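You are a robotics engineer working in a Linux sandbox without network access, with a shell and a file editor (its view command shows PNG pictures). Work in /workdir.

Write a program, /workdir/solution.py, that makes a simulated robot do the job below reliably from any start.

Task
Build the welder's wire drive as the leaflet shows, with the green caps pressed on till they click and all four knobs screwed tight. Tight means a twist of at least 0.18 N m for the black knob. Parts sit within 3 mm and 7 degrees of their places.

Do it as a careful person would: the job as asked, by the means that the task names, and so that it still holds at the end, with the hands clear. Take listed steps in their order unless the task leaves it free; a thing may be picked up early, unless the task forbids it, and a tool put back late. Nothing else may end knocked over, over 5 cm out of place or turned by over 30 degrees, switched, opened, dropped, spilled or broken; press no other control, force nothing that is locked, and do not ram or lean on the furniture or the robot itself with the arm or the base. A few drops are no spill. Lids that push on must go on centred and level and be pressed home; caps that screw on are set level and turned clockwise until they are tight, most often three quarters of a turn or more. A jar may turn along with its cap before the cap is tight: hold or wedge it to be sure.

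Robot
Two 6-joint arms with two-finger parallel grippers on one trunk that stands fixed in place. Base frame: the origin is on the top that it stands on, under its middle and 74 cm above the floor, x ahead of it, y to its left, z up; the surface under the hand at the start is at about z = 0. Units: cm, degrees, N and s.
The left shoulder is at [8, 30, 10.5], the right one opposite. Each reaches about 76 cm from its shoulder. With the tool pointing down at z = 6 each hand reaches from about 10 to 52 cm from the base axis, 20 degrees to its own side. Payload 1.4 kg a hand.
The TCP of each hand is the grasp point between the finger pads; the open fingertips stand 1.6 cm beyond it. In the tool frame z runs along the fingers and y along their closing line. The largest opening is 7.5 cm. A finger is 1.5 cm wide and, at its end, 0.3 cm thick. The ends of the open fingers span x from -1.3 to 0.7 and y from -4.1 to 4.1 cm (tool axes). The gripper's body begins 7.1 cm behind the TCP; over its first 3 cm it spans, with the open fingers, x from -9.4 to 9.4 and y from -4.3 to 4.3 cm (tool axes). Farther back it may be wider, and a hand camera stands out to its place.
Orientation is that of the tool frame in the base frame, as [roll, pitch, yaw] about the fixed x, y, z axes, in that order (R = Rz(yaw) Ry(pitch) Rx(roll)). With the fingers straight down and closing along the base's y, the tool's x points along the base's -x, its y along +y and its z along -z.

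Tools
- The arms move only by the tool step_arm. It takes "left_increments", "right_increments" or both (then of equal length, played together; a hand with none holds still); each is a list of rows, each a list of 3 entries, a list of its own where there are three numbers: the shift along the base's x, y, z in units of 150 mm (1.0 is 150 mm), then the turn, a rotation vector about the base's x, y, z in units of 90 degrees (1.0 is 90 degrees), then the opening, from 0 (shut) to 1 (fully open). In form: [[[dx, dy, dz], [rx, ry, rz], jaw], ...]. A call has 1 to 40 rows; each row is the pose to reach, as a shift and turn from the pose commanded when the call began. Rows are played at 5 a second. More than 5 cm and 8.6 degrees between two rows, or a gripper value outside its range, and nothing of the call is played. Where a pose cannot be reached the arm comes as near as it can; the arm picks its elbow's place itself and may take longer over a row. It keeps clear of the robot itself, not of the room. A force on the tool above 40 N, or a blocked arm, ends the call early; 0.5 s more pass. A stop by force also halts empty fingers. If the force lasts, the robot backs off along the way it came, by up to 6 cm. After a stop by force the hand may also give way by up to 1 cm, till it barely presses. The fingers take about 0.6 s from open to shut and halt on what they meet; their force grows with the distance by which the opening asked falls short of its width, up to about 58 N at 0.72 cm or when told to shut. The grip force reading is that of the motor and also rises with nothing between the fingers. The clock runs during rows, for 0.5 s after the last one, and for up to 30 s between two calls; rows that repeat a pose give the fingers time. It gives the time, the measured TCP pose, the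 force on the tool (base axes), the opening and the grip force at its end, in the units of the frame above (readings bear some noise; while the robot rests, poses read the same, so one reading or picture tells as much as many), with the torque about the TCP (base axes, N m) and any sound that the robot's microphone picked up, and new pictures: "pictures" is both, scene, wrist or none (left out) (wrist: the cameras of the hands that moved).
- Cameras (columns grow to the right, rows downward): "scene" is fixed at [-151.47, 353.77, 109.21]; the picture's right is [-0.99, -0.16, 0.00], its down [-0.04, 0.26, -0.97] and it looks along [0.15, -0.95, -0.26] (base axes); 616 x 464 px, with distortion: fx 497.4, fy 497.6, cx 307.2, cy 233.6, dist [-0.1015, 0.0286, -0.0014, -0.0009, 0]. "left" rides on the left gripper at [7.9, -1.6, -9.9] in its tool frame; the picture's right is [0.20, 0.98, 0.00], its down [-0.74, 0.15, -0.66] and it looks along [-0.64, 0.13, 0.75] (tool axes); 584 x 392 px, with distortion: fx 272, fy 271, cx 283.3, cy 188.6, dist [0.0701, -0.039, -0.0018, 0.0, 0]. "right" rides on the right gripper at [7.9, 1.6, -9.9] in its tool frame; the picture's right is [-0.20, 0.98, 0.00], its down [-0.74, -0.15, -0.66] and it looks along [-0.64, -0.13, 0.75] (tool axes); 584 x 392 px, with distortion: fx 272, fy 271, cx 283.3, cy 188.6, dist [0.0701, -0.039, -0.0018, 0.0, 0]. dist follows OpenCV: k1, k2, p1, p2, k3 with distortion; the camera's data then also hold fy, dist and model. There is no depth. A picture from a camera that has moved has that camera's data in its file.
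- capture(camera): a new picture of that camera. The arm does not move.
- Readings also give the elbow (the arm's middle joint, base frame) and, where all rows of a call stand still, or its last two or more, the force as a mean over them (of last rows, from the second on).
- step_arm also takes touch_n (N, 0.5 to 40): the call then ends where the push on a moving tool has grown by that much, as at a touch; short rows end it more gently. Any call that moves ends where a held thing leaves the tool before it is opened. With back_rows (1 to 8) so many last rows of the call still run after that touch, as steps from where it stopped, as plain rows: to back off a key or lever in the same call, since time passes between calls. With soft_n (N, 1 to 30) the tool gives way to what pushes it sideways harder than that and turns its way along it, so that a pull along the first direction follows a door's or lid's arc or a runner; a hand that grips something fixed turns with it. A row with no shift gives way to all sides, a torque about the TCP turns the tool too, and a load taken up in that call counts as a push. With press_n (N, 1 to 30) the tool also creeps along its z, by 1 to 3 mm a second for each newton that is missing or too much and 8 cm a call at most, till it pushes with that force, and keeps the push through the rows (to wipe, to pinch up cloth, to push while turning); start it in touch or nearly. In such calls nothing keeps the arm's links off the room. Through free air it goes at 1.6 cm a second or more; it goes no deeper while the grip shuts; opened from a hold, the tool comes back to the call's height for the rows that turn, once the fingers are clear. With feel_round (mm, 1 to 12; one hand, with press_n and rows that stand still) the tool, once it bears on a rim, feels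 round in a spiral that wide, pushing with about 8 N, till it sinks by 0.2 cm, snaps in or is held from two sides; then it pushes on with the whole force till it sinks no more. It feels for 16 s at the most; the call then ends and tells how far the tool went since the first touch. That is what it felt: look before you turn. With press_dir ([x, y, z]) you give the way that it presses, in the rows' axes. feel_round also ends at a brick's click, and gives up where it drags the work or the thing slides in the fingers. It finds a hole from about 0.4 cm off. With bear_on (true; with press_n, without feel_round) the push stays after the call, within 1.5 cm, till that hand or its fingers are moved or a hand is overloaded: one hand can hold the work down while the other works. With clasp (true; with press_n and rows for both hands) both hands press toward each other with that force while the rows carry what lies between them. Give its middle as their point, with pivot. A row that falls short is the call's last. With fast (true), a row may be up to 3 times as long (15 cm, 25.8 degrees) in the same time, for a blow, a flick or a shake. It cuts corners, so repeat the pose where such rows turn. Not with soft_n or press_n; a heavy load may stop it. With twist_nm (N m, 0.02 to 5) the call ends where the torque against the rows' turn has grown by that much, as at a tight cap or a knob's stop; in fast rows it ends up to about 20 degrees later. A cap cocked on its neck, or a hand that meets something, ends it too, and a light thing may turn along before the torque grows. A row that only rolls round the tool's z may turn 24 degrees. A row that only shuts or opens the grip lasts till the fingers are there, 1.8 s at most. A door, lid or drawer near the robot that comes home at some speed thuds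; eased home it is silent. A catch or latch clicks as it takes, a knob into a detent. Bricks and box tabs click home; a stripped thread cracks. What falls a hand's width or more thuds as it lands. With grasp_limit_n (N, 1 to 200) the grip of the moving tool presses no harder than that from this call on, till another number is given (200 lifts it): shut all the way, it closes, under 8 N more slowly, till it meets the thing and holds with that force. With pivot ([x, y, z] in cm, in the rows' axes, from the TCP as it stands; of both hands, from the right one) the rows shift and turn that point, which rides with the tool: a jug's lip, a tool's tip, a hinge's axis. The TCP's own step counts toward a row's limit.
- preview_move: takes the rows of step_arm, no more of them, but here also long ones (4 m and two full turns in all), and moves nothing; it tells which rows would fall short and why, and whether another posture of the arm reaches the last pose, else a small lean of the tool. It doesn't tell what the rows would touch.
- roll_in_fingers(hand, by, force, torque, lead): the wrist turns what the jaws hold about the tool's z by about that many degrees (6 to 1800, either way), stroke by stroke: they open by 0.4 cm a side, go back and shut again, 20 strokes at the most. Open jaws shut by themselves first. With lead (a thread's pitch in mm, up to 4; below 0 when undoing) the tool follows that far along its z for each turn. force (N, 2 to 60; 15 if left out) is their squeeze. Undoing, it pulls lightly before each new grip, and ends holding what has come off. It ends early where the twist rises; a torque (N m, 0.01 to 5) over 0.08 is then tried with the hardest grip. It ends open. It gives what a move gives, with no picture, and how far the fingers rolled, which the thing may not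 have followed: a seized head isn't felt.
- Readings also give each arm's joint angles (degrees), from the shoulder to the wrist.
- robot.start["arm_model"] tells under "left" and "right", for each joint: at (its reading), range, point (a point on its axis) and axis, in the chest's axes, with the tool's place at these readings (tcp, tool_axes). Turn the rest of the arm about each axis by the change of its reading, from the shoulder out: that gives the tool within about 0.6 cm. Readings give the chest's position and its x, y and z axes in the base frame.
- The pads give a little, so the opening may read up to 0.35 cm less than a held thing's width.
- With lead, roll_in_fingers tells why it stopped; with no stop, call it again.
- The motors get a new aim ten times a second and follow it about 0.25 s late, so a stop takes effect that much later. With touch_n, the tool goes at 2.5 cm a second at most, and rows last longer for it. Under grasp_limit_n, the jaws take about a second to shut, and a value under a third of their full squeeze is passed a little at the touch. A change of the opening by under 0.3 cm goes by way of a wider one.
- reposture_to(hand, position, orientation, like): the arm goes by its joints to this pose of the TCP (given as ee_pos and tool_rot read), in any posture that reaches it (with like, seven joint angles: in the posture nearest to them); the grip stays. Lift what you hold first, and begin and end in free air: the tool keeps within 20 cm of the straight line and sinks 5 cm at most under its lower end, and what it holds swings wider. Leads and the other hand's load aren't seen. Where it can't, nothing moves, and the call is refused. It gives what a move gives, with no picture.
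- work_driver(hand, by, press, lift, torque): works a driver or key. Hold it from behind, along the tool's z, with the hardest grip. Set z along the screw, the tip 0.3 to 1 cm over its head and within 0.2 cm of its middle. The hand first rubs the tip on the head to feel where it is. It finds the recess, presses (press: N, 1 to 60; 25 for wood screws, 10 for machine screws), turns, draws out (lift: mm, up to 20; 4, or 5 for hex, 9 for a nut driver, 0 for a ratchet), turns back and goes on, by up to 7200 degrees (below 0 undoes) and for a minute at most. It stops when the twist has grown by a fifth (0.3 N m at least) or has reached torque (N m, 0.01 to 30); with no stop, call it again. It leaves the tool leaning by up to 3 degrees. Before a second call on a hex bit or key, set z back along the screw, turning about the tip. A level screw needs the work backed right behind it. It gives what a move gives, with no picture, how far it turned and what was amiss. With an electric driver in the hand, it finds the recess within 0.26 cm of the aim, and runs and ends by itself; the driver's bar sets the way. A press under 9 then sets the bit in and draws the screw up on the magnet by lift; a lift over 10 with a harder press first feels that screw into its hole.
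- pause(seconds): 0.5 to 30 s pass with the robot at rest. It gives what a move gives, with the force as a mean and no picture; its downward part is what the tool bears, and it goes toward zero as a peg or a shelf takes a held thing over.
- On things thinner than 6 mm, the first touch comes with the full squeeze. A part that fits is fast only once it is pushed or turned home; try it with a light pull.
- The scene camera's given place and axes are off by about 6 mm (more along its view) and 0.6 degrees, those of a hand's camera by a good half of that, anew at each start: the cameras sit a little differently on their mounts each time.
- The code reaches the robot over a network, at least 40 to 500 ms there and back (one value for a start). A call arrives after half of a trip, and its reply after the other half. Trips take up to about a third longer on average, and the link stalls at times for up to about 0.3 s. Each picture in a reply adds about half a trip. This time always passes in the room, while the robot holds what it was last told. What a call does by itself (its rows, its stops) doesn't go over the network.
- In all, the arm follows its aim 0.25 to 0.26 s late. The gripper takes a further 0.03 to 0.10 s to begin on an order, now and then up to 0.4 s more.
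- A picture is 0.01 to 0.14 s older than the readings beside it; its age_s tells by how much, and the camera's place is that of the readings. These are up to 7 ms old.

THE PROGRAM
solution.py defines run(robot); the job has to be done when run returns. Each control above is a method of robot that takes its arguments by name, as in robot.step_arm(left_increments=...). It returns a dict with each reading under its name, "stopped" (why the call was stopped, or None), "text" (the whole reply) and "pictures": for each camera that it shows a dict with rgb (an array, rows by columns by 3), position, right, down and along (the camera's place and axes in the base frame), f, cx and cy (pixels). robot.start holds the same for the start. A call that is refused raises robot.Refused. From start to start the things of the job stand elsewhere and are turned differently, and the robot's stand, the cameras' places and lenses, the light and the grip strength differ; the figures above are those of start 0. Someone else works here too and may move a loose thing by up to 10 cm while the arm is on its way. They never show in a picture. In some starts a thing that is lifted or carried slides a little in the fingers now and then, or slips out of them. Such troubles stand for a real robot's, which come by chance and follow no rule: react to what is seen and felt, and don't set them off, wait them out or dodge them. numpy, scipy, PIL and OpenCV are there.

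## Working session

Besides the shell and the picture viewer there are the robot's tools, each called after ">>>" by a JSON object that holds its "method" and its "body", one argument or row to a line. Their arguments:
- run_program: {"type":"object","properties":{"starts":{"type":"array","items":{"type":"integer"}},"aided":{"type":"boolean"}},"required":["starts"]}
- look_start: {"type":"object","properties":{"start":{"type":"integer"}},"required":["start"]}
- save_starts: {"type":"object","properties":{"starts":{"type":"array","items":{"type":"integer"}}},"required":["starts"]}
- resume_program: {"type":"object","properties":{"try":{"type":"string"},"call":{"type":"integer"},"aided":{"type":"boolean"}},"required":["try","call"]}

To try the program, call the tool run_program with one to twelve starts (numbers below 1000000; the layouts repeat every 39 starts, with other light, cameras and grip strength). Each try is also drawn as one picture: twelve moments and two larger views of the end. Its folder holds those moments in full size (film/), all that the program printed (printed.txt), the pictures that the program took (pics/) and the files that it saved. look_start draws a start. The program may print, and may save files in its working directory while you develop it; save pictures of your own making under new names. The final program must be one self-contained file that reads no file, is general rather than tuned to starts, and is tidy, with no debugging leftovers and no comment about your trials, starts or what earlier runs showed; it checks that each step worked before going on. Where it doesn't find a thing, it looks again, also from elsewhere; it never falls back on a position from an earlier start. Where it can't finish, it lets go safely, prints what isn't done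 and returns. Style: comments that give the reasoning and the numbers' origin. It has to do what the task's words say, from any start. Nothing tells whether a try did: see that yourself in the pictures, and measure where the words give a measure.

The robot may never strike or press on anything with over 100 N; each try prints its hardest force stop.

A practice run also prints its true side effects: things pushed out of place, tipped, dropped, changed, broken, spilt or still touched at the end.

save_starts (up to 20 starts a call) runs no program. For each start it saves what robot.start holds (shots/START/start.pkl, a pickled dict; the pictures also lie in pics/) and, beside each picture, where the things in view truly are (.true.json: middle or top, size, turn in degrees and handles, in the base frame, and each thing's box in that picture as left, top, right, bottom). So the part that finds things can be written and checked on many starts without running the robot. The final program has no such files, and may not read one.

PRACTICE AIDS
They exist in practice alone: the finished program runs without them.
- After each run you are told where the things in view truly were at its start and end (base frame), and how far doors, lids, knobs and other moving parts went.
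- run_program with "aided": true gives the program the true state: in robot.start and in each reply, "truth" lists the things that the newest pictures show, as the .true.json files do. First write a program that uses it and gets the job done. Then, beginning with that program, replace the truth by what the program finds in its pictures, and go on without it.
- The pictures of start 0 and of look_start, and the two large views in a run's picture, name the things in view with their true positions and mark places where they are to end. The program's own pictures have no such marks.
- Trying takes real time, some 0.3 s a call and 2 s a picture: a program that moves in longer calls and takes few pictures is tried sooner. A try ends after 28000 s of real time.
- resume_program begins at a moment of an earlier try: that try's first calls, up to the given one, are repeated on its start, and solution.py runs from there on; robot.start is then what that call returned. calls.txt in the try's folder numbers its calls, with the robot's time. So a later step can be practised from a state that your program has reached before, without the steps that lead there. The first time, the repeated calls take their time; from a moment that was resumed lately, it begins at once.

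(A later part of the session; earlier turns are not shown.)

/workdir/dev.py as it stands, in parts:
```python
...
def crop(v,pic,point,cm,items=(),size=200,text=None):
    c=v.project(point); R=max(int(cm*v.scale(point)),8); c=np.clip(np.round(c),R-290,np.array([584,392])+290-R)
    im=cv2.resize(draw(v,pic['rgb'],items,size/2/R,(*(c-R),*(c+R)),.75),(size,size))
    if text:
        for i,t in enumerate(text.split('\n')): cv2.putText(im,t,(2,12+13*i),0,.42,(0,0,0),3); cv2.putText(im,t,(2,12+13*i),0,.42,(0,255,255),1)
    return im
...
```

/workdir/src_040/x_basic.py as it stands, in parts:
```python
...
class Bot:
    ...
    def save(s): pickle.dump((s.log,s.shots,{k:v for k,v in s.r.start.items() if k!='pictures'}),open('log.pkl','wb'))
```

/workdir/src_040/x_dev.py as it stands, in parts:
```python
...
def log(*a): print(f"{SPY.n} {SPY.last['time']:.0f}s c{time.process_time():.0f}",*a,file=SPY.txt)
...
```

```bash
cd /workdir && cat src/c_models.py
```

```text
# ----------------------------------------------------------------------------
# The gripper, measured from its outline in the hand cameras. The left one mirrors the right.
# ----------------------------------------------------------------------------
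BLADE = np.vstack([box((-0.43, 0.63), (0, 0.26), [1.4]), box((-1.53, 0.62), (0, 0.48), [0.24]),
                   box((-2.46, 0.6), (0, 0.71), [-1.15])])
HEEL = np.vstack([BLADE[-4:], (-6.34, 0.35, -4.74), (-4.6, 2.2, -5.5), (-5.1, 1, -6.5)])
FINGERS = {
    1: [BLADE, np.vstack([HEEL, (0.61, 2.51, -5.5), (0.62, 0.43, -6.23), box((-5.1, 0.62), [2.49], [-6.23])]),
        box((-8, -2.8), (0, 2.5), (-7.8, -6.8))],
    -1: [BLADE, np.vstack([HEEL, (0.58, 2.33, -5), (0.36, 0.43, -6.93), box((-5.1, 0.36), [2.52], [-6.93])]),
         box((-1.79, 0.64), (-3.53, 1), (-7.3, -6.46))]}
RAIL = box((-8, 0.23), (-3.61, 3.61), (-9.7, -7.22))
TIP = 1.55  # the fingers touch things a little beyond their outline
COARSE = 19


@functools.lru_cache(maxsize=None)
def gripper(width, mirror):
    """The fingers at an opening, with their rail. Black on black, they show only in outline."""
    solids = [(solid + width / 2 * Y) * [1, side, 1] for side in FINGERS for solid in FINGERS[side]]
    shape = Shape([solid * [1, mirror, 1] for solid in solids + [RAIL]], step=0.3)
    shape.sharp[:] = False
    return shape


@functools.lru_cache(maxsize=None)
def hand_balls(width, mirror=0):
    """The whole hand as balls (x, y, z, radius): fine ones on the blades, then COARSE ones behind. Found by touching the table."""
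    finger = []
    for z in TIP - 0.14, 1.0, 0.55, 0, -0.7, -1.6, -2.8, -4.2, -5.8:
        radius = np.interp(z, (-5.5, -1.15, 1.4), (1.25, 0.36, 0.15))
        back = np.interp(z, (-4.74, -1.15, TIP), (-6.34, -2.46, -0.75))
        finger += [(x, width / 2 + radius, z, radius) for x in np.linspace(back + 1.4 * radius, 0.65 - radius, 4)]
    heels = [(-8.8, side * (width / 2 + 1.2), -6.3, 1.35) for side in (1, -1)]
    rail = [(x, y, -8.3, 1.6) for x in (-7.9, -5.6, -3.2, -0.9) for y in (-2.9, 0, 2.9)]
    motor = [(-4.4, 0, z, 3.1) for z in (-12, -16)]
    camera = [(8.3, 1.7 * mirror, -10.9, 1.8), (5, mirror, -12, 1.6), (1.5, 0, -12.5, 1.6)]
    return np.vstack([finger, np.array(finger) * [1, -1, 1, 1], heels, rail, motor, camera])


# ----------------------------------------------------------------------------
# The drive's body, measured in pictures. Its frame: the middle of the plate's top, x to the back.
# ----------------------------------------------------------------------------
PLATE_HEIGHT = 6.2
DRIVE_POST, PIVOT_POST, PINION_POST = np.array([(-2.44, 3.6, 0), (3.96, 8.21, 0), (-4.96, 0, 0)])
TENSIONER_FRAME, OUTER_FRAME, MIDDLE_FRAME = np.array([(4.68, 3.6, 0), (-0.54, 8, 0), (-0.54, 0, 0)])
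ARM_HEADING = -123.0
SHOULDER, POST_TOP, PINION_POST_TOP = 2.55, 3.64, 2.21
THREAD_START, THREAD_END = 3.08, 2.36  # a knob slips down to the first height and is tight at the second


def ledge(half_length, inner, height):
    """A bar along x at y = inner, whose top slopes inward as a lead-in."""
    return np.vstack([box((-half_length, half_length), [inner], (0, height - 0.16)),
                      box((-half_length, half_length), [inner + 0.27], (0, height))])


def frame(at, half_x, half_y, height):
    bars = [ledge(half_x, half_y - 0.27, height), ledge(half_y, half_x - 0.27, height)]
    return [apply(pose(rot(Z, 90 * n), at), bars[n % 2]) for n in range(4)]


def body_solids():
    side = frame(OUTER_FRAME, 0.95, 1.35, 0.72) + frame(TENSIONER_FRAME, 1.67, 1.16, 0.46)
    for post in DRIVE_POST, PIVOT_POST:
        side += [rod(0.485, 0, SHOULDER, post), rod(0.37, SHOULDER, POST_TOP, post)]
    for turn in 0, 180:
        stop = pose(rot(Z, ARM_HEADING), PIVOT_POST) @ pose(rot(Z, turn), 2.2 * X)
        side.append(apply(stop, ledge(0.4, 0.9, 0.52)))
    middle = [box((-7.96, 7.94), (-10.45, 10.45), (-0.81, -0.1)), rod(0.485, 0, PINION_POST_TOP, PINION_POST)]
    return middle + frame(MIDDLE_FRAME, 0.95, 1.05, 0.72) + side + [solid * [1, -1, 1] for solid in side]


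BODY = Shape(body_solids(), step=0.4)
HOUSING = Shape([box((-6.4, 6.4), (-7.8, 7.8), (-PLATE_HEIGHT, -0.8)), rod(2.22, 6, 11.3, -3.47 * Z, X)], step=2)
BULK = Shape(BODY.solids[:1] + HOUSING.solids, step=2)


# ----------------------------------------------------------------------------
# The parts, measured likewise. Each stands upright on the origin, as it will sit on the body.
# ----------------------------------------------------------------------------
def bore(radius, top):
    return [(circle(radius, top), Z), (circle(radius, 0), -Z)]


def toothed(count, radius):
    root = radius - 0.31
    tooth = np.vstack([box([root - 0.04], (-0.18, 0.18), (0, 1.2)), box([radius], (-0.1, 0.1), (0, 1.2))])
    return [rod(root, 0, 1.2)] + [tooth @ rot(Z, 360 * n / count) for n in range(count)]


def nose(start, end, axis):
    return lathed([(0.28, start), (0.28, end - 0.4), (0.1, end)], 1.82 * Z, axis)


LOBES = (1.41, 1.32, 1.28, 1.32)  # a knob's radius, six times round
SHAPES = {
    "gear": Shape(toothed(24, 2.54), bore(0.55, 1.2)),
    "pinion": Shape(toothed(20, 2.13) + [rod(1.09, 1.2, 2.37)], bore(0.56, 2.37)),
    "arm": Shape([rod(1.09, 0, 2.39), np.vstack([box([0.5], (-0.8, 0.8), (0, 1.15)), rod(0.8, 0, 1.15, 5.5 * X)]),
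                  lathed([(0.4, 1.15), (0.4, 3.18), (0.31, 3.3)], 5.5 * X)], bore(0.57, 2.39)),
    "tensioner": Shape([box((-1.29, 1.29), (-0.78, 0.78), (0, 1.9)), rod(0.22, -2.54, -1.29, 0.72 * Z, X),
                        rod(0.48, 1.29, 2.4, 1.29 * Z, X), rod(0.74, 2.4, 3.12, 1.29 * Z, X)]),
    "yellow": Shape([box((-0.98, 0.98), (-0.59, 0.59), (0.03, 2.68)), rod(0.3, -1.58, -0.98, 1.82 * Z, X), nose(0.98, 2.42, X)]),
    "orange": Shape([box((-0.67, 0.67), (-0.59, 0.59), (0, 2.69)), nose(0.67, 1.48, X), nose(0.67, 1.48, -X)]),
    "steel": Shape([rod(1.84, 0.06, 0.48), rod(1.55, 0.1, 1.1), rod(1.84, 0.77, 1.18)], bore(0.56, 1.18)),
    "roller": Shape([rod(1.5, 0.05, 1.17)], bore(0.46, 1.17)),
    "cap": Shape([lathed([(0.8, 0.03), (0.8, 1.19), (0.4, 1.3)])], bore(0.4, 0)[1:]),
    "knob": Shape([rod(0.87, 0, 0.5), np.vstack([circle(radius, z)[:-1] for radius, z in (
        (1.21, 0.5), (LOBES, 0.68), (LOBES, 1.55), (1.21, 1.8))])], bore(0.41, 1.8) + bore(0.56, 1.8))}
SHAPES["knob"].sharp &= abs(SHAPES["knob"].sides[..., 2]).max(0) > 0.99  # black lobes show only in outline

KIT = {"pinion": 1, "gear": 2, "arm": 2, "tensioner": 2, "yellow": 2, "orange": 1, "steel": 2, "roller": 2, "cap": 2, "knob": 4}
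DISCS = ("gear", "steel", "roller")
BLACK = ("roller", "knob")
ROUND = (*DISCS, "pinion", "cap", "knob")
# The sides that can face up when a part lies loose; the first is as it is built in.
UPS = {**{kind: [Z, Y] for kind in DISCS}, "pinion": [Z, Y, unit((0, 1.17, -1.04)), -Z], "cap": [Z, Y, -Z], "knob": [Z, Y, -Z],
       "orange": [Z, Y, -Z], "yellow": [Z, Y, -Y, -Z], "tensioner": [Z, Y, -Y, -Z], "arm": [Z, Y, -Y, -Z]}
# Where fingers may pinch: (point between them, closing line, width, that point's x on the pad and depth from the tip, cost).
# The heights keep the tips off the floor and above the frames. Pinches along x serve to right a lying part, and those
# that cost 3 only to get a part out of a tight spot.
PINCHES = {
    **{kind: [(z * Z, Y, width, (0, 0.35), cost) for z, cost in ((0.65, 0), (0.9, 0.4))]
       for kind, width in (("gear", 4.9), ("steel", 3.7), ("roller", 3.0))},
    "pinion": [(0.65 * Z, Y, 4.1, (0, 0.35), 0.1), (1.9 * Z, Y, 2.2, (0, 0.4), 0)],
    "cap": [(0.8 * Z, Y, 1.6, (0, 0.45), 0), (0.9 * Z, Y, 1.6, (0, 0.35), 0.4), (0.5 * Z, Y, 1.6, (0, 0.3), 0.8),
            *((z * Z, rot(X, tilt) @ Y, 1.8, (0.3, 0.35), 3) for z in (0.45, 0.85) for tilt in range(-24, 25, 12))],
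    "knob": [(1.1 * Z, Y, 2.8, (0, 0.6), 0), (1.1 * Z, Y, 2.8, (0, 0.35), 0.3)],
    "arm": [(1.9 * Z, rot(Z, turn) @ Y, 2.2, (0, 0.45), 0.3) for turn in range(18, 180, 18)] + [(1.5 * Z, Y, 2.2, (0, 0.7), 0)],
    **{kind: [(z * Z, Y, width, (0, 0.6), 0), (end, X, length, (-0.35, 0.42), 1.5), (end, X, length, (0.3, 0.28), 2.5)]
       for kind, z, width, end, length in (("tensioner", 1.5, 1.6, (0.33, 0, 0.85), 5.7), ("yellow", 1.9, 1.2, (0.48, 0, 1.86), 4.0),
                                           ("orange", 1.9, 1.2, (0, 0, 1.86), 3.0))}}
# More pinches of that last sort: (point, closing line, width).
MAKESHIFTS = {"yellow": [(0.65 * Z, X, 2.0), (1.35 * Z, Z, 2.7)], "orange": [(0.65 * Z, X, 1.4), (1.35 * Z, Z, 2.7)],
              "tensioner": [(0.95 * Z, Z, 1.9)], "cap": [(0.65 * Z, Z, 1.3)], "knob": [(0.9 * Z, Z, 1.8)],
              "arm": [((3.5, 0, 0.7), Y, 1.6), (1.2 * Z, Z, 2.4)] + [((5.5, 0, 2.7), line, 0.85) for line in circle(1, 0, 16)[:8]]}


@functools.lru_cache(maxsize=None)
def rests(kind):
    """The part's poses at rest on the plane z = 0: on that face of its hull which brings its mass lowest."""
    shape = SHAPES[kind]
    mass = np.average([(s.min(0) + s.max(0)) / 2 for s in shape.solids], 0, [ConvexHull(s).volume for s in shape.solids])
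    faces, poses = ConvexHull(shape.corners).equations, []
    for up in UPS[kind]:
        face = max(faces[faces[:, :3] @ up < -0.97], key=lambda face: face @ [*mass, 1])
        R = swing(up if kind in ROUND else -face[:3], Z)
        poses.append(pose(R, -R @ shape.middle * [1, 1, 0] - (shape.corners @ R[2]).min() * Z))
    return np.array(poses)


def spins(step, span=360):
    return np.array([pose(rot(Z, turn)) for turn in np.arange(0, span, step)])


def likenesses(kind):
    """The turns about its upright axis that leave a part as it was."""
    return spins(15 if kind in ROUND else 180 if kind == "orange" else 360)


def upside_down(kind, T):
    return turned(T, rot(T[:3, 0], 180), apply(T, SHAPES[kind].middle))


def either_way_up(kind, T):
    """The pose T and, for the kinds that look much the same that way, T upside down."""
    return [T] + [upside_down(kind, T)] * (kind in ("knob", "cap"))


def nearest(kind, goal, T):
    """Of all poses in which such a part is at the goal, that nearest to T."""
    if kind in ROUND:
        return pose(swing(T[:3, 2], goal[:3, 2]) @ T[:3, :3], goal[:3, 3])
    return min(goal @ likenesses(kind), key=lambda like: gap(like, T)[1])
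```

```bash
cd /workdir && python see.py 040_start156 z 286 293 298 301 310 312 316 327 332 343 422 441
```

```text
(no output)
```

View /workdir/pics/m.png

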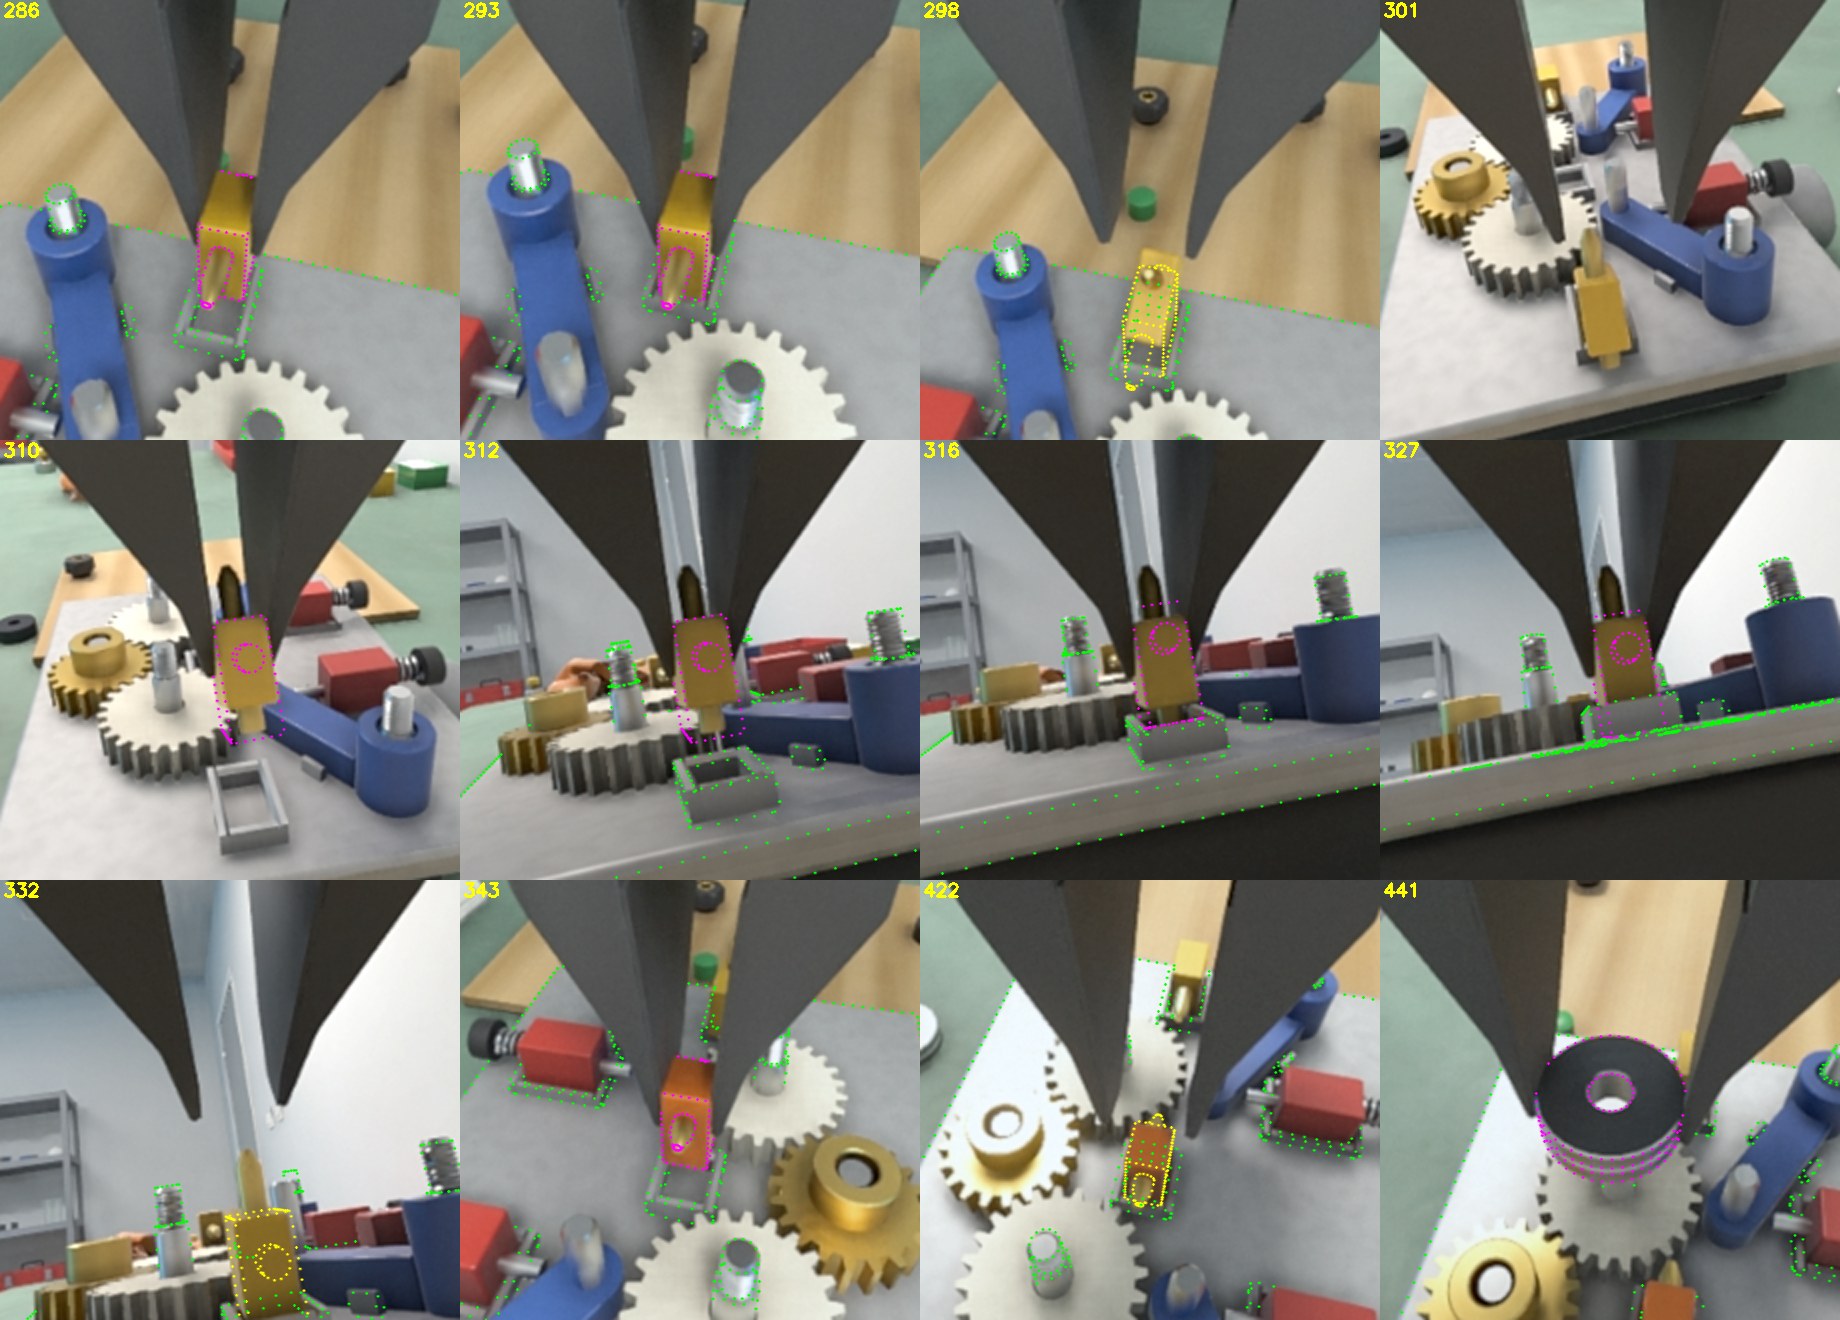

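```bash
cd /workdir && grep -E "^(28[6-9]|29[0-3]|34[5-7]) " runs/040_start156/log.txt | cut -c1-130; for s in 188 165; do grep -E "carrier|RESULT (roller|cap)" runs/040_start$s/log.txt | cut -c1-90 | awk '{$2=$3="";printf "%s | ", $0}'; echo; done; sed -n '/^class Arm/,$p' src/e_arm.py
```

```text
286 562s c69   hold w 1.14 sup [0.51 0.52] [ 0.01 -0.02 -0.02] [-0.11 -0.12 -0.53]
286 562s c69   body sup 0.50 [ 0.03  0.07 -0.01] [-0.23  0.23  0.04]
286 562s c69   part [-0.3   0.16  1.8 ] tilt 0.1 
291 568s c69   above [0.03 0.   1.17]
292 570s c69   down -0.03 [-0.03  0.02  0.45] [2.1, -2.5, 4.8]
293 570s c69   hold w 1.14 sup [0.54 0.56] [ 0.02 -0.   -0.02] [-0.05 -0.1  -0.47]
293 570s c69   body sup 0.52 [-0.01  0.03 -0.03] [-0.31  0.07 -0.11]
293 570s c69   part [ 0.06 -0.02  0.47] tilt 0.1 
345 652s c73   above [-0.03  0.01  1.16]
346 653s c73   down -0.04 [ 0.1  -0.13  0.38] [0.0, -0.6, 5.0]
347 653s c73   hold w 1.11 sup [0.56 0.57] [ 0.07 -0.   -0.01] [ 0.   -0.06  0.05]
347 653s c74   body sup 0.57 [ 0.04  0.04 -0.01] [-0.31  0.   -0.02]
347 653s c74   part [-0.08 -0.08  0.37] tilt 0.2 
466   carrier sup 0.66 len 408 [-0.05 0.05 0.01] | 473   carrier sup 0.58 len 311 [-0.07 0.15 0.01] | 478   carrier sup 0.66 len 402 [-0.07 0.2 0.01] | 478   RESULT roller sup 0.60 off 0.05 turn 2.0 | 490   carrier sup 0.54 len 364 [-0.04 -0.07 0.01] | 502   carrier sup 0.53 len 247 [-0.02 0.13 -0. ] | 507   carrier sup 0.54 len 321 [-0.02 0.18 -0. ] | 507   RESULT roller sup 0.55 off 0.07 turn 0.4 | 518   carrier sup 0.63 len 477 [-0.07 0.21 -0. ] | 536   carrier sup 0.58 len 166 [-0.04 0.2 0.01] | 
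551   carrier sup 0.57 len 451 [ 0.03 0.09 -0.01] | 561   carrier sup 0.49 len 439 [-0.02 0.21 -0.01] | 566   carrier sup 0.59 len 426 [-0.04 0.21 -0.01] | 566   RESULT roller sup 0.53 off 0.03 turn 3.3 | 578   carrier sup 0.43 len 313 [-0.03 0.06 0.01] | 587   carrier sup 0.39 len 179 [-0.03 -0.16 0.02] | 592   carrier sup 0.49 len 343 [-0.05 -0.07 0.03] | 592   RESULT roller sup 0.50 off 0.09 turn 1.7 | 604   carrier sup 0.56 len 326 [-0.05 0.22 -0. ] | 610   carrier sup 0.57 len 213 [-0.05 0.16 -0.01] | 615   carrier sup 0.55 len 244 [-0.05 0.18 -0.01] | 615   RESULT cap sup 0.67 off 0.05 turn 0.8 | 617   carrier sup 0.57 len 280 [-0.05 0.17 -0.01] | 623   carrier sup 0.53 len 232 [-0.04 0.18 -0.01] | 623   RESULT cap sup 0.68 off 0.01 turn 1.3 | 674   carrier sup 0.44 len 158 [-0.07 -0.03 0.03] | 678   carrier sup 0.46 len 62 [-0.06 -0.11 0.03] | 683   carrier sup 0.48 len 175 [-0.05 -0.06 0.03] | 683   RESULT cap sup 0.74 off 0.02 turn 0.9 | 685   carrier sup 0.39 len 159 [-0.04 -0.08 0.03] | 692   carrier sup 0.42 len 189 [-0.04 -0.06 0.02] | 692   RESULT cap sup 0.75 off 0.05 turn 0.9 | 
class Arm:
    def __init__(self, link, name):
        self.link, self.name = link, name
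        self.mirror = 1 if name == "right" else -1
        start = link.reply
        chest = pose(np.array(start["chest axes"]).T, start["chest position"])
        self.model = Kinematics(start["arm_model"][name], chest)
        self.calibration = Calibration(self.model)
        self.aim, self.opening = self.joints, self.width
        self.held = self.hold = None  # a part in the fingers, and the tool's pose in that part's frame
        picture = start["pictures"][name]
        axes = Rotation.from_matrix(np.array([picture[key] for key in ("right", "down", "along")]).T).as_matrix()
        self.mount = inv(self.read_pose) @ pose(axes, picture["position"])
        self.mounts, self.casts = [], []
        self.view = self.find_mount(picture)

    def reading(self, key):
        return self.link.reply[f"{self.name}_{key}"]

    @property
    def read_pose(self):
        return pose(Rotation.from_euler("xyz", self.reading("tool_rot"), degrees=True).as_matrix(), self.reading("ee_pos"))

    @property
    def joints(self):
        return self.model.inverse(self.read_pose)

    @property
    def tool(self):
        return self.calibration.forward(self.joints)

    @property
    def width(self):
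        return self.reading("width")

    @property
    def base(self):
        return apply(self.calibration.stand, self.model.base)

    @property
    def height_doubt(self):
        """One sigma of the hand's height. Far out, the arm sags more than the pictures of the body have taught."""
        return 0.1 + 0.025 * max(norm((self.tool[:3, 3] - self.base)[:2]) - 44, 0)

    def fingers(self, view, margin=0.08):
        """The gripper as it blocks this view."""
        return gripper(round(self.width, 1), self.mirror), view.camera @ inv(self.mount), margin

    def blockers(self, view):
        return [self.fingers(view)] + ([(self.held.shape, self.held.T, 0.1)] if self.held else [])

    def view_of(self, picture, camera):
        """The mat fills much of most pictures, so its colour tells this camera's cast."""
        view = View(picture, camera, np.median(self.casts or [0.0], 0))
        mat = opened(view.colours(False) == MAT, 6)
        if mat.mean() > 0.05:
            self.casts.append(view.cast + np.median(view.ratios[mat], 0) - COLOURS[MAT])
        return view

    def find_mount(self, picture):
        """Find where the camera truly sits on the hand from the fingers' outline in its picture."""
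        view, shape = self.view_of(picture, self.mount), gripper(round(self.width, 2), self.mirror)
        match = view.fit(shape, np.eye(4), spread_of(0.3, 0.2, shape.middle - view.eye))
        self.mounts.append((match.support, inv(match.T) @ self.mount))
        self.mount = max(self.mounts, key=lambda found: found[0])[1]
        return view.seen_from(self.tool @ self.mount)

    def picture(self):
        return self.link.robot.capture(camera=self.name)["pictures"][self.name]

    def look(self):
        self.view = self.view_of(self.picture(), self.tool @ self.mount)
        return self.view

    def balls(self, q, width, as_read=False):
        """The centres and radii of balls that make up the arm: one for its foot, five for the upper arm, then the rest."""
        frames = self.model.frames(q if as_read else q + self.calibration.offsets)
        stand, tool = (np.eye(4), self.model.forward(q)) if as_read else (self.calibration.stand, self.calibration.forward(q))
        joints = np.stack([apply(stand @ frames[n], self.model.points[n]) for n in range(5)], -2)
        along, hand = np.r_[0, np.arange(1, 3, 0.2), 3, 3.5, 4], hand_balls(width, self.mirror)
        links = np.maximum(1 - abs(along[:, None] - np.arange(5)), 0) @ joints
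        radii = np.interp(along, (0, 1, 1.2, 1.4, 1.6, 2.8, 3), (5.0, 4.6, 4.0, 4.0, 3.3, 3.2, 4.0))
        return np.concatenate([links, apply(tool, hand[:, :3])], -2), np.r_[radii, hand[:, 3]]

    def bulk(self, q, width):
        """The balls that have to keep off the room. The links bulge to 5.5 cm at their motors."""
        points, radii = self.balls(q, width)
        radii[:HAND] = 5.5
        return points[..., ELBOW:, :], radii[ELBOW:]

    def rows(self, postures, opening):
        """Postures as the rows of a call. They count from the last command, the `aim`."""
        start, jaw = self.model.forward(self.aim), float(np.clip(opening / 7.5, 0, 1))
        return {f"{self.name}_increments": [[((T - start)[:3, 3] / 15).tolist(), (rotvec(T @ inv(start)) / 90).tolist(), jaw]
                                            for T in self.model.forward(np.array(postures))]}

    def may_pass(self, tools, opening):
        """Ask the robot whether it would let the tool through a few poses. Three rows before them lead there in free air."""
        way = self.calibration.inverse(np.array(tools))
        lead = np.linspace(self.aim, [way[0, 0], 0, 100, 70, 90, way[0, 5]], 4)[1:]
        with contextlib.suppress(self.link.robot.Refused):
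            return not re.match("[^(]*[4-9]", self.link.robot.preview_move(**self.rows([*lead, *way], opening))["text"])

    def play(self, postures, opening=None, **options):
        """Play postures, and tell whether all were played."""
        self.opening = self.opening if opening is None else opening
        for first in range(0, len(postures), 40):
            batch = np.array(postures[first:first + 40])
            reply = self.link.call("step_arm", **self.rows(batch, self.opening), **options)
            if reply["stopped"] or "out of reach" in reply["text"]:
                self.aim = self.joints
                return False
            self.aim = batch[-1]
        return True

    def follow(self, corners, opening=None):
        """Go through these postures on straight lines in joint space, within the limits of a row."""
        postures, start = [], self.aim
        for end in corners:
            poses = self.model.forward(np.linspace(start, end, 9))
            count = int(8 * max(max(np.divide(gap(A, B), (4.0, 7.5))) for A, B in zip(poses, poses[1:]))) + 1
            postures += list(np.linspace(start, end, count + 1)[1:])
            start = end
        whole = self.play(postures + postures[-1:] * max(5 - len(postures), 1), opening)
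        # No reading gives the command, but in free air a joint comes to rest within 1.3 degrees of it.
        self.aim = np.clip(self.aim, self.joints - 1.3, self.joints + 1.3)
        return whole

    def slide(self, T, step=1.0, rest=0, **options):
        """Go to T on a straight line, so many cm a row, and stay there for `rest` rows."""
        start = self.calibration.forward(self.aim)
        count = int(max(np.divide(gap(start, T), (step, 6.0)))) + 1
        poses = np.array([blend(start, T, min(n / count, 1)) for n in range(1, count + rest + 1)])
        postures = list(itertools.takewhile(lambda q: self.model.margin(q) > -2, self.calibration.inverse(poses)))
        return self.play(postures, **options) and len(postures) == len(poses)

    def shift(self, by, step=0.4, **options):
        """Move the command by so much, into whatever may be in the way."""
        return self.slide(shifted(self.calibration.forward(self.aim), by), step, **options)

    def rub(self):
        """Rub with about 3 N on what the tool bears on, along a growing seven-pointed star. Tells whether it sank in."""
        start, middle, swing = self.tool, -0.65 * Z, 0.6
        for n in range(16):
            way, radius = rot(Z, 1080 / 7 * n) @ X, 0.17 + 0.015 * n
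            self.slide(shifted(start, middle + swing * way), 0.25)
            went = self.tool[:3, 3] - start[:3, 3]
            log('    rub', f'{swing:.2f} {went @ way:.2f}', went, rotvec(self.tool @ inv(start)), self.reading('wrist_force'))
            if went[2] < -0.25:
                return True
            # Friction shortens the strokes and the soft wrist slants them, so the command learns to make up for both.
            swing = np.clip(swing + 0.5 * (radius - went @ way), 0.4, 1.3)
            middle = np.clip(middle - 0.25 * went * [1, 1, 0], -0.65, 0.65)
        return False

    def reach(self, T, tolerance=0.1):
        """Go to T, and work off what friction leaves of the way. More than 1.5 cm in all is not friction."""
        whole, added = self.slide(T, rest=1), 0
        gain = np.clip((self.joints[2] - 10) / 60, 0.35, 1)  # a stretched arm ends each call some mm off by chance alone
        for n in range(10):
            short = T[:3, 3] - self.tool[:3, 3]
            added += gain * short
            if not whole or norm(short) < tolerance + 0.03 * max(n - 2, 0) or norm(added) > 1.5:
                break
            whole = self.play([self.aim + gain * (self.calibration.inverse(T) - self.joints)] * 2)
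        return whole

    def raised(self, q, height):
        """The posture with the tool lifted from the shoulder, which no limit of the wrist can hinder."""
        return q - np.degrees(height / norm(self.model.forward(q)[:2, 3] - self.model.base[:2])) * np.eye(6)[1]

    def grip(self, opening, **options):
        return self.play([self.aim], opening, **options)


class Link:
    """The robot, its newest readings, and how many caps it has heard click on and not pop off again."""

    def __init__(self, robot):
        self.robot, self.reply, self.clicks = robot, robot.start, 0

    def call(self, control, **arguments):
        try:
            self.reply = getattr(self.robot, control)(**arguments)
        except self.robot.Refused as refusal:
            raise Trouble(f"{control} was refused: {refusal}") from refusal
        heard = " ".join(re.findall("heard:.*", self.reply["text"]))
        self.clicks += len(re.findall("snap|click", heard)) - heard.count("pop")
        return self.reply
```

```bash
cd /workdir && ls runs/040_start165/film | tail -5; python -c "
from PIL import Image
im=Image.open('runs/040_start165/film.png'); print(im.size); w,h=im.size; im.crop((0,int(h*0.55),w,h)).save('pics/m.png')"
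```

```text
07_905s.png
08_1114s.png
09_1300s.png
10_1612s.png
11_1888s.png
(1280, 1000)
```

View /workdir/pics/m.png

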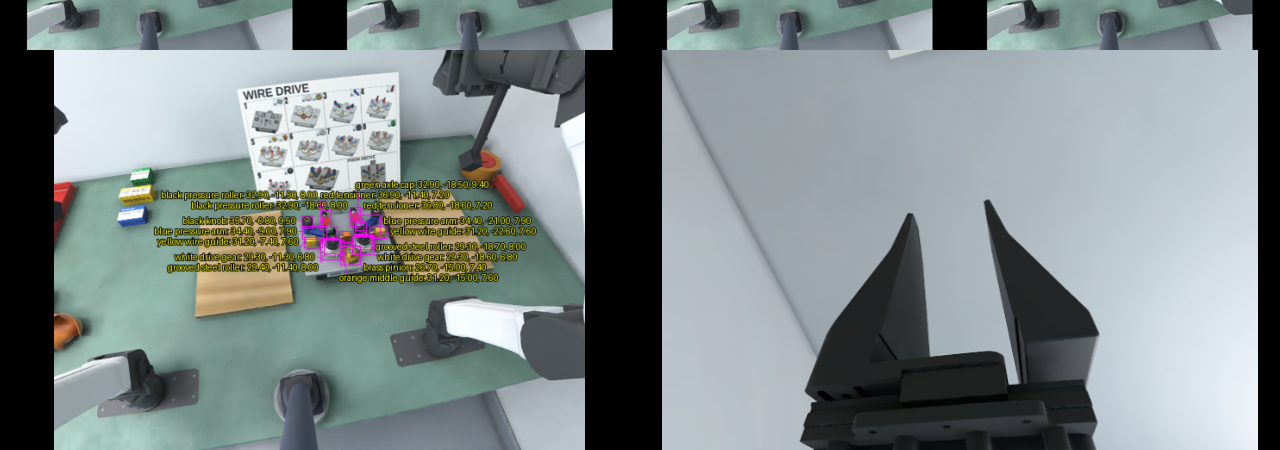

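```bash
cd /workdir && cat > t80.py <<'E'
import glob,re,sys,numpy as np,collections
np.set_printoptions(precision=2,suppress=True,linewidth=200)
V=lambda s:[np.array(x.replace(',',' ').split(),float) for x in re.findall(r'\[([^\]]*)\]',s)]
D=collections.defaultdict(list); R=collections.defaultdict(list); Q=collections.defaultdict(list)
for f in sum((sorted(glob.glob(f'runs/{g}/log.txt')) for g in sys.argv[1:]),[]):
    down=part=None; prev=''; kind=None; rubbed=0
    for l in open(f):
        w=l.split()[3:]
        if not w: continue
        if w[0]=='approach': kind=w[1]; down=part=None; rubbed=0
        if w[0]=='down': down=(float(w[1]),V(l)[0][2])
        if w[0]=='rub' and prev=='down': R[kind].append(down[1]); rubbed=1
        if w[0]=='part': part=V(l)[0]
        if w[0]=='RESULT' and down:
            Q[kind].append([float(w[i]) for i in (3,5,7)])
            if float(w[5])<.2 and float(w[7])<5: D[kind].append([*down,*part,rubbed])
            down=None
        prev=w[0]
for k,v in D.items():
    v=np.array(v); print(k,len(v),'rubbed',v[:,5].mean().round(2),'h',np.percentile(v[:,1],[0,50,95,100]),'cam xyz',np.median(v[:,2:5],0),'z',np.percentile(v[:,4],[0,5,95,100]),'stuck',np.percentile(R[k] or [0],[0,10,50,100]))
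for k,v in Q.items():
    v=np.array(v); print(k,'sup',np.sort(v[:,0])[:4],'off',np.sort(v[:,1])[-4:],'turn',np.sort(v[:,2])[-5:])
E
python t80.py '040*' '034*'
```

```text
pinion 24 rubbed 0.17 h [-0.07  0.03  0.09  0.12] cam xyz [ 0.03 -0.03  0.05] z [-0.01 -0.01  0.1   0.11] stuck [2.2  2.2  2.21 2.25]
gear 48 rubbed 0.04 h [-0.02  0.05  0.16  0.41] cam xyz [ 0.02 -0.01  0.05] z [-0.01  0.    0.15  0.17] stuck [0.41 0.83 2.5  3.77]
arm 47 rubbed 0.17 h [-0.18 -0.01  0.13  0.19] cam xyz [0.01 0.01 0.01] z [-0.2  -0.09  0.13  0.18] stuck [2.29 2.32 2.39 3.54]
tensioner 46 rubbed 0.11 h [-0.07  0.02  0.14  0.17] cam xyz [ 0.04 -0.02  0.03] z [-0.1  -0.07  0.14  0.16] stuck [0.32 0.34 0.42 0.54]
yellow 44 rubbed 0.52 h [-0.14 -0.01  0.21  0.32] cam xyz [0.01 0.01 0.  ] z [-0.13 -0.11  0.21  0.29] stuck [0.45 0.48 0.55 0.76]
orange 20 rubbed 0.5 h [-0.17  0.    0.22  0.24] cam xyz [ 0.   -0.01  0.01] z [-0.21 -0.18  0.21  0.26] stuck [0.44 0.47 0.51 0.66]
steel 42 rubbed 0.26 h [-0.21  0.04  0.14  0.21] cam xyz [ 0.   -0.02  0.02] z [-0.21 -0.11  0.14  0.24] stuck [0.35 0.77 1.28 2.6 ]
roller 39 rubbed 0.08 h [-0.17 -0.02  0.11  0.2 ] cam xyz [-0.08 -0.11 -0.02] z [-0.12 -0.09  0.13  0.16] stuck [0.71 0.97 2.01 2.04]
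cap 21 rubbed 0.14 h [-0.07  0.06  0.29  0.45] cam xyz [-0.02 -0.01  0.06] z [-0.05 -0.03  0.3   0.46] stuck [0.47 0.55 0.76 0.78]
knob 69 rubbed 0.29 h [-0.14  0.04  0.21  0.38] cam xyz [ 0.07 -0.01  0.05] z [-0.13 -0.06  0.19  0.37] stuck [0.34 0.39 0.5  0.9 ]
pinion sup [0.41 0.44 0.48 0.48] off [0.07 0.07 0.08 0.09] turn [0.6 0.7 1.  1.1 1.4]
gear sup [0.49 0.53 0.54 0.56] off [0.08 0.09 0.1  0.12] turn [0.6 0.6 0.7 0.7 1.1]
arm sup [0.45 0.52 0.53 0.54] off [0.07 0.07 0.08 0.08] turn [1.4 1.5 1.5 1.7 2. ]
tensioner sup [0.54 0.56 0.56 0.57] off [0.09 0.09 0.09 0.1 ] turn [2.4 2.5 2.9 3.8 4.1]
yellow sup [0.37 0.5  0.5  0.51] off [0.1  0.11 0.12 0.19] turn [ 3.6  3.8  4.   6.7 12.1]
orange sup [0.5  0.53 0.53 0.54] off [0.09 0.09 0.09 0.1 ] turn [3.3 3.8 3.9 5.3 5.6]
steel sup [0.42 0.43 0.45 0.45] off [0.09 0.1  0.11 0.11] turn [ 3.   3.7  3.9  4.  15.1]
roller sup [0.49 0.49 0.5  0.5 ] off [0.09 0.09 0.11 0.11] turn [3.2 3.2 3.3 3.3 3.3]
cap sup [0.65 0.67 0.73 0.74] off [0.09 0.09 0.11 0.12] turn [0.7 0.8 0.9 0.9 0.9]
knob sup [0.45 0.47 0.47 0.48] off [0.15 0.15 0.2  0.21] turn [1.6 1.8 2.2 2.4 8.7]
```

```bash
cd /workdir && cat t74.py; sed -n '/^def rec/,$p' dev.py; sed -n '/    def fit/,$p' src/d_view.py; sed -n '/^class Part/,/^def /p' src/f_find.py; cat src/x_dev.py | cut -c1-220
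```

```text
import dev
from dev import *
C=pickle.load(open('strays.pkl','rb'))
def setup(c):
    b=Bench([]); b.body=c['body']; b.built=[Part(k,T) for k,T in c['built']]; P=[]
    for pic,cam,cast,tool,h,w in c['V']:
        v=View({**pic,'rgb':cv2.imdecode(pic['rgb'],1)},cam,cast); P.append((v,[(gripper(round(w,1),MIR[h]),tool,.08)]+[(s,T,-.05) for s,T in b.things()]))
    return b,P
if __name__=='__main__':
  ims=[]
  for c in C:
    if c['kind']=='gear' or c['n'] in(1939,1901) or c['n']==676:
        b,P=setup(c); o=[]
        for v,bl in P:
            hidden=grown(v.silhouette(*bl[0][:2]),5); seen=v.colours(hidden); pl=v.silhouette(BODY,b.body)&(seen==GREY); br=v.rgb.mean(2)
            if not c['true']: continue
            px=v.project(c['true']['m']); m=painted(v.size,[px+circle(1.6*v.scale(c['true']['m']),0)[:,:2]])&~hidden
            if m.sum()<50: continue
            t=cv2.GaussianBlur(v.ratios@[1,-1],(0,0),1.5); t0=np.median(t[pl])
            o.append([np.median(br[m])/np.percentile(br[pl],60),np.median(t[m])-t0,np.percentile(t[pl&~grown(m,25)],75)-t0,(seen[m]==GREY).mean()])
        if c['kind']=='gear': print(c['n'],*np.array(o))
        elif c['true']: ims+=[crop(v,dict(rgb=v.rgb.astype('uint8')),c['true']['m'],5,size=260) for v,_ in P]
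  mont(ims,'pics/m.png',4,1,False)
def rec(run):
    global LAST; LAST=int(run.split('start')[1])%39
    f=open(f'/workdir/runs/{run}/rec.pkl','rb'); calls=[]; notes=[]
    while True:
        try: r=pickle.load(f)
        except Exception: break
        (notes if r[0]=='note' else calls).append(r)
    return calls,notes
def pic_of(call):
    p=dict(next(iter(call[2]['pictures'].values())))
    if p['rgb'].ndim<3: p['rgb']=cv2.imdecode(p['rgb'],1)
    return p
class Fake:
    def __init__(s,start): s.start=start; s.Refused=KeyError; s.asked=0
    def preview_move(s,**k): s.asked+=1; return dict(text="every row")
def true_body(calls):
    n=[t for c in calls for t in c[2].get('truth') or []]
    return pose(None,(31.75,([t['centre'][1] for t in n if t['name']=='wire drive body']+[y for y,L in {15:[0],0:[8],-5:[7,17,19,22,31,35,36],-15:[3,9,10,14,15,16,24,26,28,34,37,38],-35:[2,4,5,11,12,18,20,30,33],-45:[23,29]}.items() if LAST in L]+[5])[0],6.2))
def runs(*pats): return [os.path.basename(p) for pat in pats for p in sorted(glob.glob(f'/workdir/runs/{pat}'),key=lambda p:(p.split('start')[0],int(p.split('start')[1])))]
def crop(v,pic,point,cm,items=(),size=200,text=None):
    c=v.project(point); R=max(int(cm*v.scale(point)),8); c=np.clip(np.round(c),R-290,np.array([584,392])+290-R)
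    im=cv2.resize(draw(v,pic['rgb'],items,size/2/R,(*(c-R),*(c+R)),.75),(size,size))
    if text:
        for i,t in enumerate(text.split('\n')): cv2.putText(im,t,(2,12+13*i),0,.42,(0,0,0),3); cv2.putText(im,t,(2,12+13*i),0,.42,(0,255,255),1)
    return im
def job_at(run,n,calls=None):
    """the job as saved last before call n, with that call's readings"""
    import gzip
    calls=calls or rec(run)[0]; t=[c[2]['time'] for c in calls[:n+1] if c[0]!='capture'][-1]
    F=sorted(glob.glob(f'/workdir/runs/{run}/state_*.pkl'),key=lambda f:float(f.split('_')[-1][:-4])); F=[f for f in F if float(f.split('_')[-1][:-4])<=t+.05] or F[:1]
    d=pickle.load(gzip.open(F[-1])); s=Job(Fake(d['start'])); src=open('/workdir/src/x_dev.py').read(); exec(src[src.index('def restore'):src.index('def make')],globals()); restore(s,d)
    s.link.reply=[c[2] for c in calls[:n+1] if c[0]!='capture'][-1]; return s
def log(*a): pass
    def fit(self, shape, T, spread, blockers=()):
        """Lay a shape's edges on the picture's, from the guess T with the doubts `spread`.

        The first round searches the whole range of doubt from many random starts; later rounds
        only polish. Each sample is drawn softly to the edges near it, so gaps and clutter do no harm.
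        """
        about = apply(T, shape.middle)
        count = spread.shape[1]
        state = np.zeros(count)
        for first in (True, False, False):
            change = spread @ state
            points, pixels, normals, lengths = self.outline(shape, moved(T, change, about), blockers)
            if len(points) < 8:
                return Match(T)
            push = np.stack([np.sum((self.project(points + 0.01 * axis) - pixels) * normals, 1) * 100
                             for axis in (X, Y, Z)], 1)
            effect = np.hstack([push, np.radians(np.cross(points - about - change[:3], push))])
            lever = effect @ spread
            reach = np.clip(2.5 * np.median(np.linalg.norm(lever, axis=1)) + 2, 3, 30) if first else 3
            offsets, strengths = self.crossings(pixels, normals, reach)
            weights = lengths / 5  # errors along an edge are alike over about five pixels

            def pull(steps, blur):
                misses = (offsets - (steps @ lever.T)[..., None]).astype(np.float32)
                return strengths * np.exp(-np.minimum(0.5 * (misses / np.float32(blur)) ** 2, 30))

            def merit(steps, blur):
                return np.log(0.15 + pull(steps, blur).max(2)) @ weights - 0.5 * np.sum((state + steps) ** 2, 1)

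            steps, blur = np.zeros((1, count)), max(reach / 7, 1.0)
            if reach > 3:
                steps = np.vstack([steps, np.random.default_rng(0).normal(size=(int(30 * reach), count))])
                steps = steps[np.argsort(-merit(steps, blur))[:int(reach)]]
            for blur in np.geomspace(blur, 0.7, 9 if first else 4):
                shares = pull(steps, blur)
                shares *= (weights / (0.15 + shares.sum(2)))[..., None] / blur ** 2
                stiffness = (lever.T * shares.sum(2)[:, None]) @ lever + np.eye(count)
                force = np.sum(shares * offsets, 2) @ lever - state
                steps = np.linalg.solve(stiffness, force[..., None])[..., 0]
            best = np.argmax(merit(steps, 0.8))
            state = state + steps[best]
        found = pull(steps[best][None], 1.0)[0].max(1)
        return Match(moved(T, spread @ state, about), (effect.T * shares[best].sum(1)) @ effect,
                     float(found @ lengths / lengths.sum()), float(lengths.sum()))
class Part:
    """A part at the pose T, last measured from `distance` away."""

    def __init__(self, kind, T, distance=0.0, score=1.0):
        self.kind, self.T, self.distance, self.score = kind, T, distance, score
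        self.lead = 0.0  # the log odds against its being something else, or lying otherwise
        self.failures = 0

    def resembles(self, other):
        return self.kind == other.kind and np.less(gap(nearest(self.kind, other.T, self.T), self.T), (2, 40)).all()

    @property
    def shape(self):
        return SHAPES[self.kind]

    @property
    def middle(self):
        return apply(self.T, self.shape.middle)

    @property
    def on_body(self):
        return self.middle[2] > PLATE_HEIGHT - 1

    @property
    def rest(self):
        return int(np.argmax(rests(self.kind)[:, 2, :3] @ self.T[2, :3]))


def find_plate(view, colours):


import pickle, time, os, traceback
NAME={'white drive gear':'gear','brass pinion':'pinion','grooved steel roller':'steel','black pressure roller':'roller','green axle cap':'cap','black knob':'knob','blue pressure arm':'arm','red tensioner':'tensioner','ye
np.set_printoptions(precision=2,suppress=True,linewidth=200)
cv2.setNumThreads(1)
class Spy:
    """records calls, pictures and truth"""
    def __init__(s,robot):
        s.r=robot; s.start=robot.start; s.Refused=robot.Refused; s.f=open('rec.pkl','wb'); s.txt=open('log.txt','w',buffering=1); s.n=0; s.last=robot.start; s.truth=robot.start.get('truth'); s.npic=0
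        pickle.dump(('start',{},robot.start),s.f)
    def __getattr__(s,name):
        def call(**kw):
            o=getattr(s.r,name)(**kw)
            if name=='preview_move': s.asked=s.__dict__.get('asked',0)+1; return o
            s.n+=1; s.truth=o.get('truth') or s.truth
            for t in o.get('truth') or []:
                if t['name']=='wire drive body': s.by=t['centre'][1]
            if name!='capture': s.last=o
            else: s.npic+=1
            c=dict(o); c['pictures']={h:{**p,'rgb':cv2.imencode('.png',p['rgb'],[cv2.IMWRITE_PNG_COMPRESSION,1])[1]} for h,p in (o.get('pictures') or {}).items()}
            pickle.dump((name,kw,c),s.f); s.f.flush()
            extra=[l for l in o['text'].split('\n') if not l.startswith(('left_','right_','head pan','time','chest','left joints','right joints','stops so far','stopped in row'))]
            if name!='capture' and (extra or o['stopped']): log('   >>',o['stopped'],'|',' | '.join(extra))
            return o
        return call
    def pace(s):
        s.t0=s.__dict__.get('t0',time.time())
        if s.last['time']-s.r.start['time']>LIMIT or open('log.txt').read().count('TROUBLE')>TROUBLES: raise RuntimeError('dev limit')
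    def note(s,tag,data): pickle.dump(('note',tag,data),s.f)
def log(*a): print(f"{SPY.n} {SPY.last['time']:.0f}s c{time.process_time():.0f}",*a,file=SPY.txt)
def spy(robot):
    global SPY
    SPY=Spy(robot); old=Bench.notice
    def notice(self,arm,view,*a,**k):
        r=old(self,arm,view,*a,**k)
        SPY.note('notice',dict(n=SPY.n,h=arm.name,camera=view.camera,mount=arm.mount,w=arm.width,body=self.body,stands=[x.calibration.stand for x in self.arms],loose=[(p.kind,p.T,p.distance,p.score) for p in self.loose],
        return r
    Bench.notice=notice
    return SPY
def save_map(bench,name='map.png'):
    f=bench.floor; im=np.zeros((*f.bare.shape,3),'uint8'); im[f.bare]=(70,110,70); im[f.board>0]=(80,140,180); im[f.blocked>0]=(90,90,90); im[f.tall>0]=(60,60,140); im[f.beyond>0]=(30,30,60); im[f.leaflet>0]=(160,60,160)
    for sh,T in bench.things(): im[cells_round(apply(T,sh.corners))]=(255,255,255)
    cv2.imwrite(name,im[70:][::-1,::-1])
def true_error(s,part):
    """true minus believed middle in body frame"""
    tr=SPY.truth or []
    c=[t for t in tr if NAME.get(t['name'])==part.kind]
    if not c or 'by' not in SPY.__dict__: return ''
    m=apply(pose(None,(31.75,SPY.by,6.2))@inv(s.bench.body),part.middle); t=min(c,key=lambda t:norm(t['centre']-m))
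    return f"TRUE {t['centre']-m} tilt {t['tilt']} yaw {t['yaw']}" if norm(t['centre']-m)<4 else ''
def save_state(s):
    b=s.bench; parts=b.loose+b.built; SPY.pace()
    if any(a.held for a in b.arms): return
    d=dict(body=b.body,floor=b.floor.__dict__,parts=[p.__dict__ for p in parts],nloose=len(b.loose),seats=[(parts.index(x.part) if x.part else None,x.done,x.T) for x in s.seats],used=[a.name for a in s.arms],by=SPY.__dic
           arms=[dict(casts=a.casts,mount=a.mount,state=a.calibration.state,sightings=a.calibration.sightings,aim=a.aim,opening=a.opening) for a in b.arms],start={k:v for k,v in SPY.first.items()})
    d['start']['pictures']={h:d['start']['pictures'][h] for h in ('left','right')}
    import gzip; pickle.dump(d,gzip.open(f"state_{SPY.last['time']:.1f}.pkl",'wb',1)); log('STATE',SPY.last['time'],'call',SPY.n+SPY.__dict__.get('asked',0))
def restore(s,d):
    b=s.bench; b.body=d['body']; b.floor.__dict__.update(d['floor']); parts=[Part('gear',None) for p in d['parts']]; b.mishaps=d['mishaps']; s.link.clicks=d.get('clicks',0)
    for p,x in zip(parts,d['parts']): p.__dict__.update(x)
    b.loose,b.built=parts[:d['nloose']],parts[d['nloose']:]
    for x,(n,done,T) in zip(s.seats,d['seats']): x.part,x.done,x.T=None if n is None else parts[n],done,T
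    for a,x in zip(b.arms,d['arms']): a.mount,a.aim,a.opening=x['mount'],x['aim'],x['opening']; a.calibration.sightings=x['sightings']; a.casts=x.get('casts',a.casts); a.calibration.adopt(x['state'])
    s.arms=[a for n in d['used'] for a in b.arms if a.name==n]
def make(robot,cls):
    """a new job, or one restored from the saved state that fits the resumed moment"""
    import glob,gzip
    r=spy(robot); SPY.first=robot.start
    if robot.start['time']<1: return cls(r)
    now=robot.start; F=glob.glob(f"../*_{os.getcwd().split('_')[-1]}/state_*.pkl"); d=pickle.load(gzip.open(min(F,key=lambda f:(round(abs(float(f.split('_')[-1][:-4])+.05-now['time']),1),-os.path.getmtime(f))))); r.start
    if d['by'] is not None: SPY.by=d['by']
    restore(s,d); return s
```

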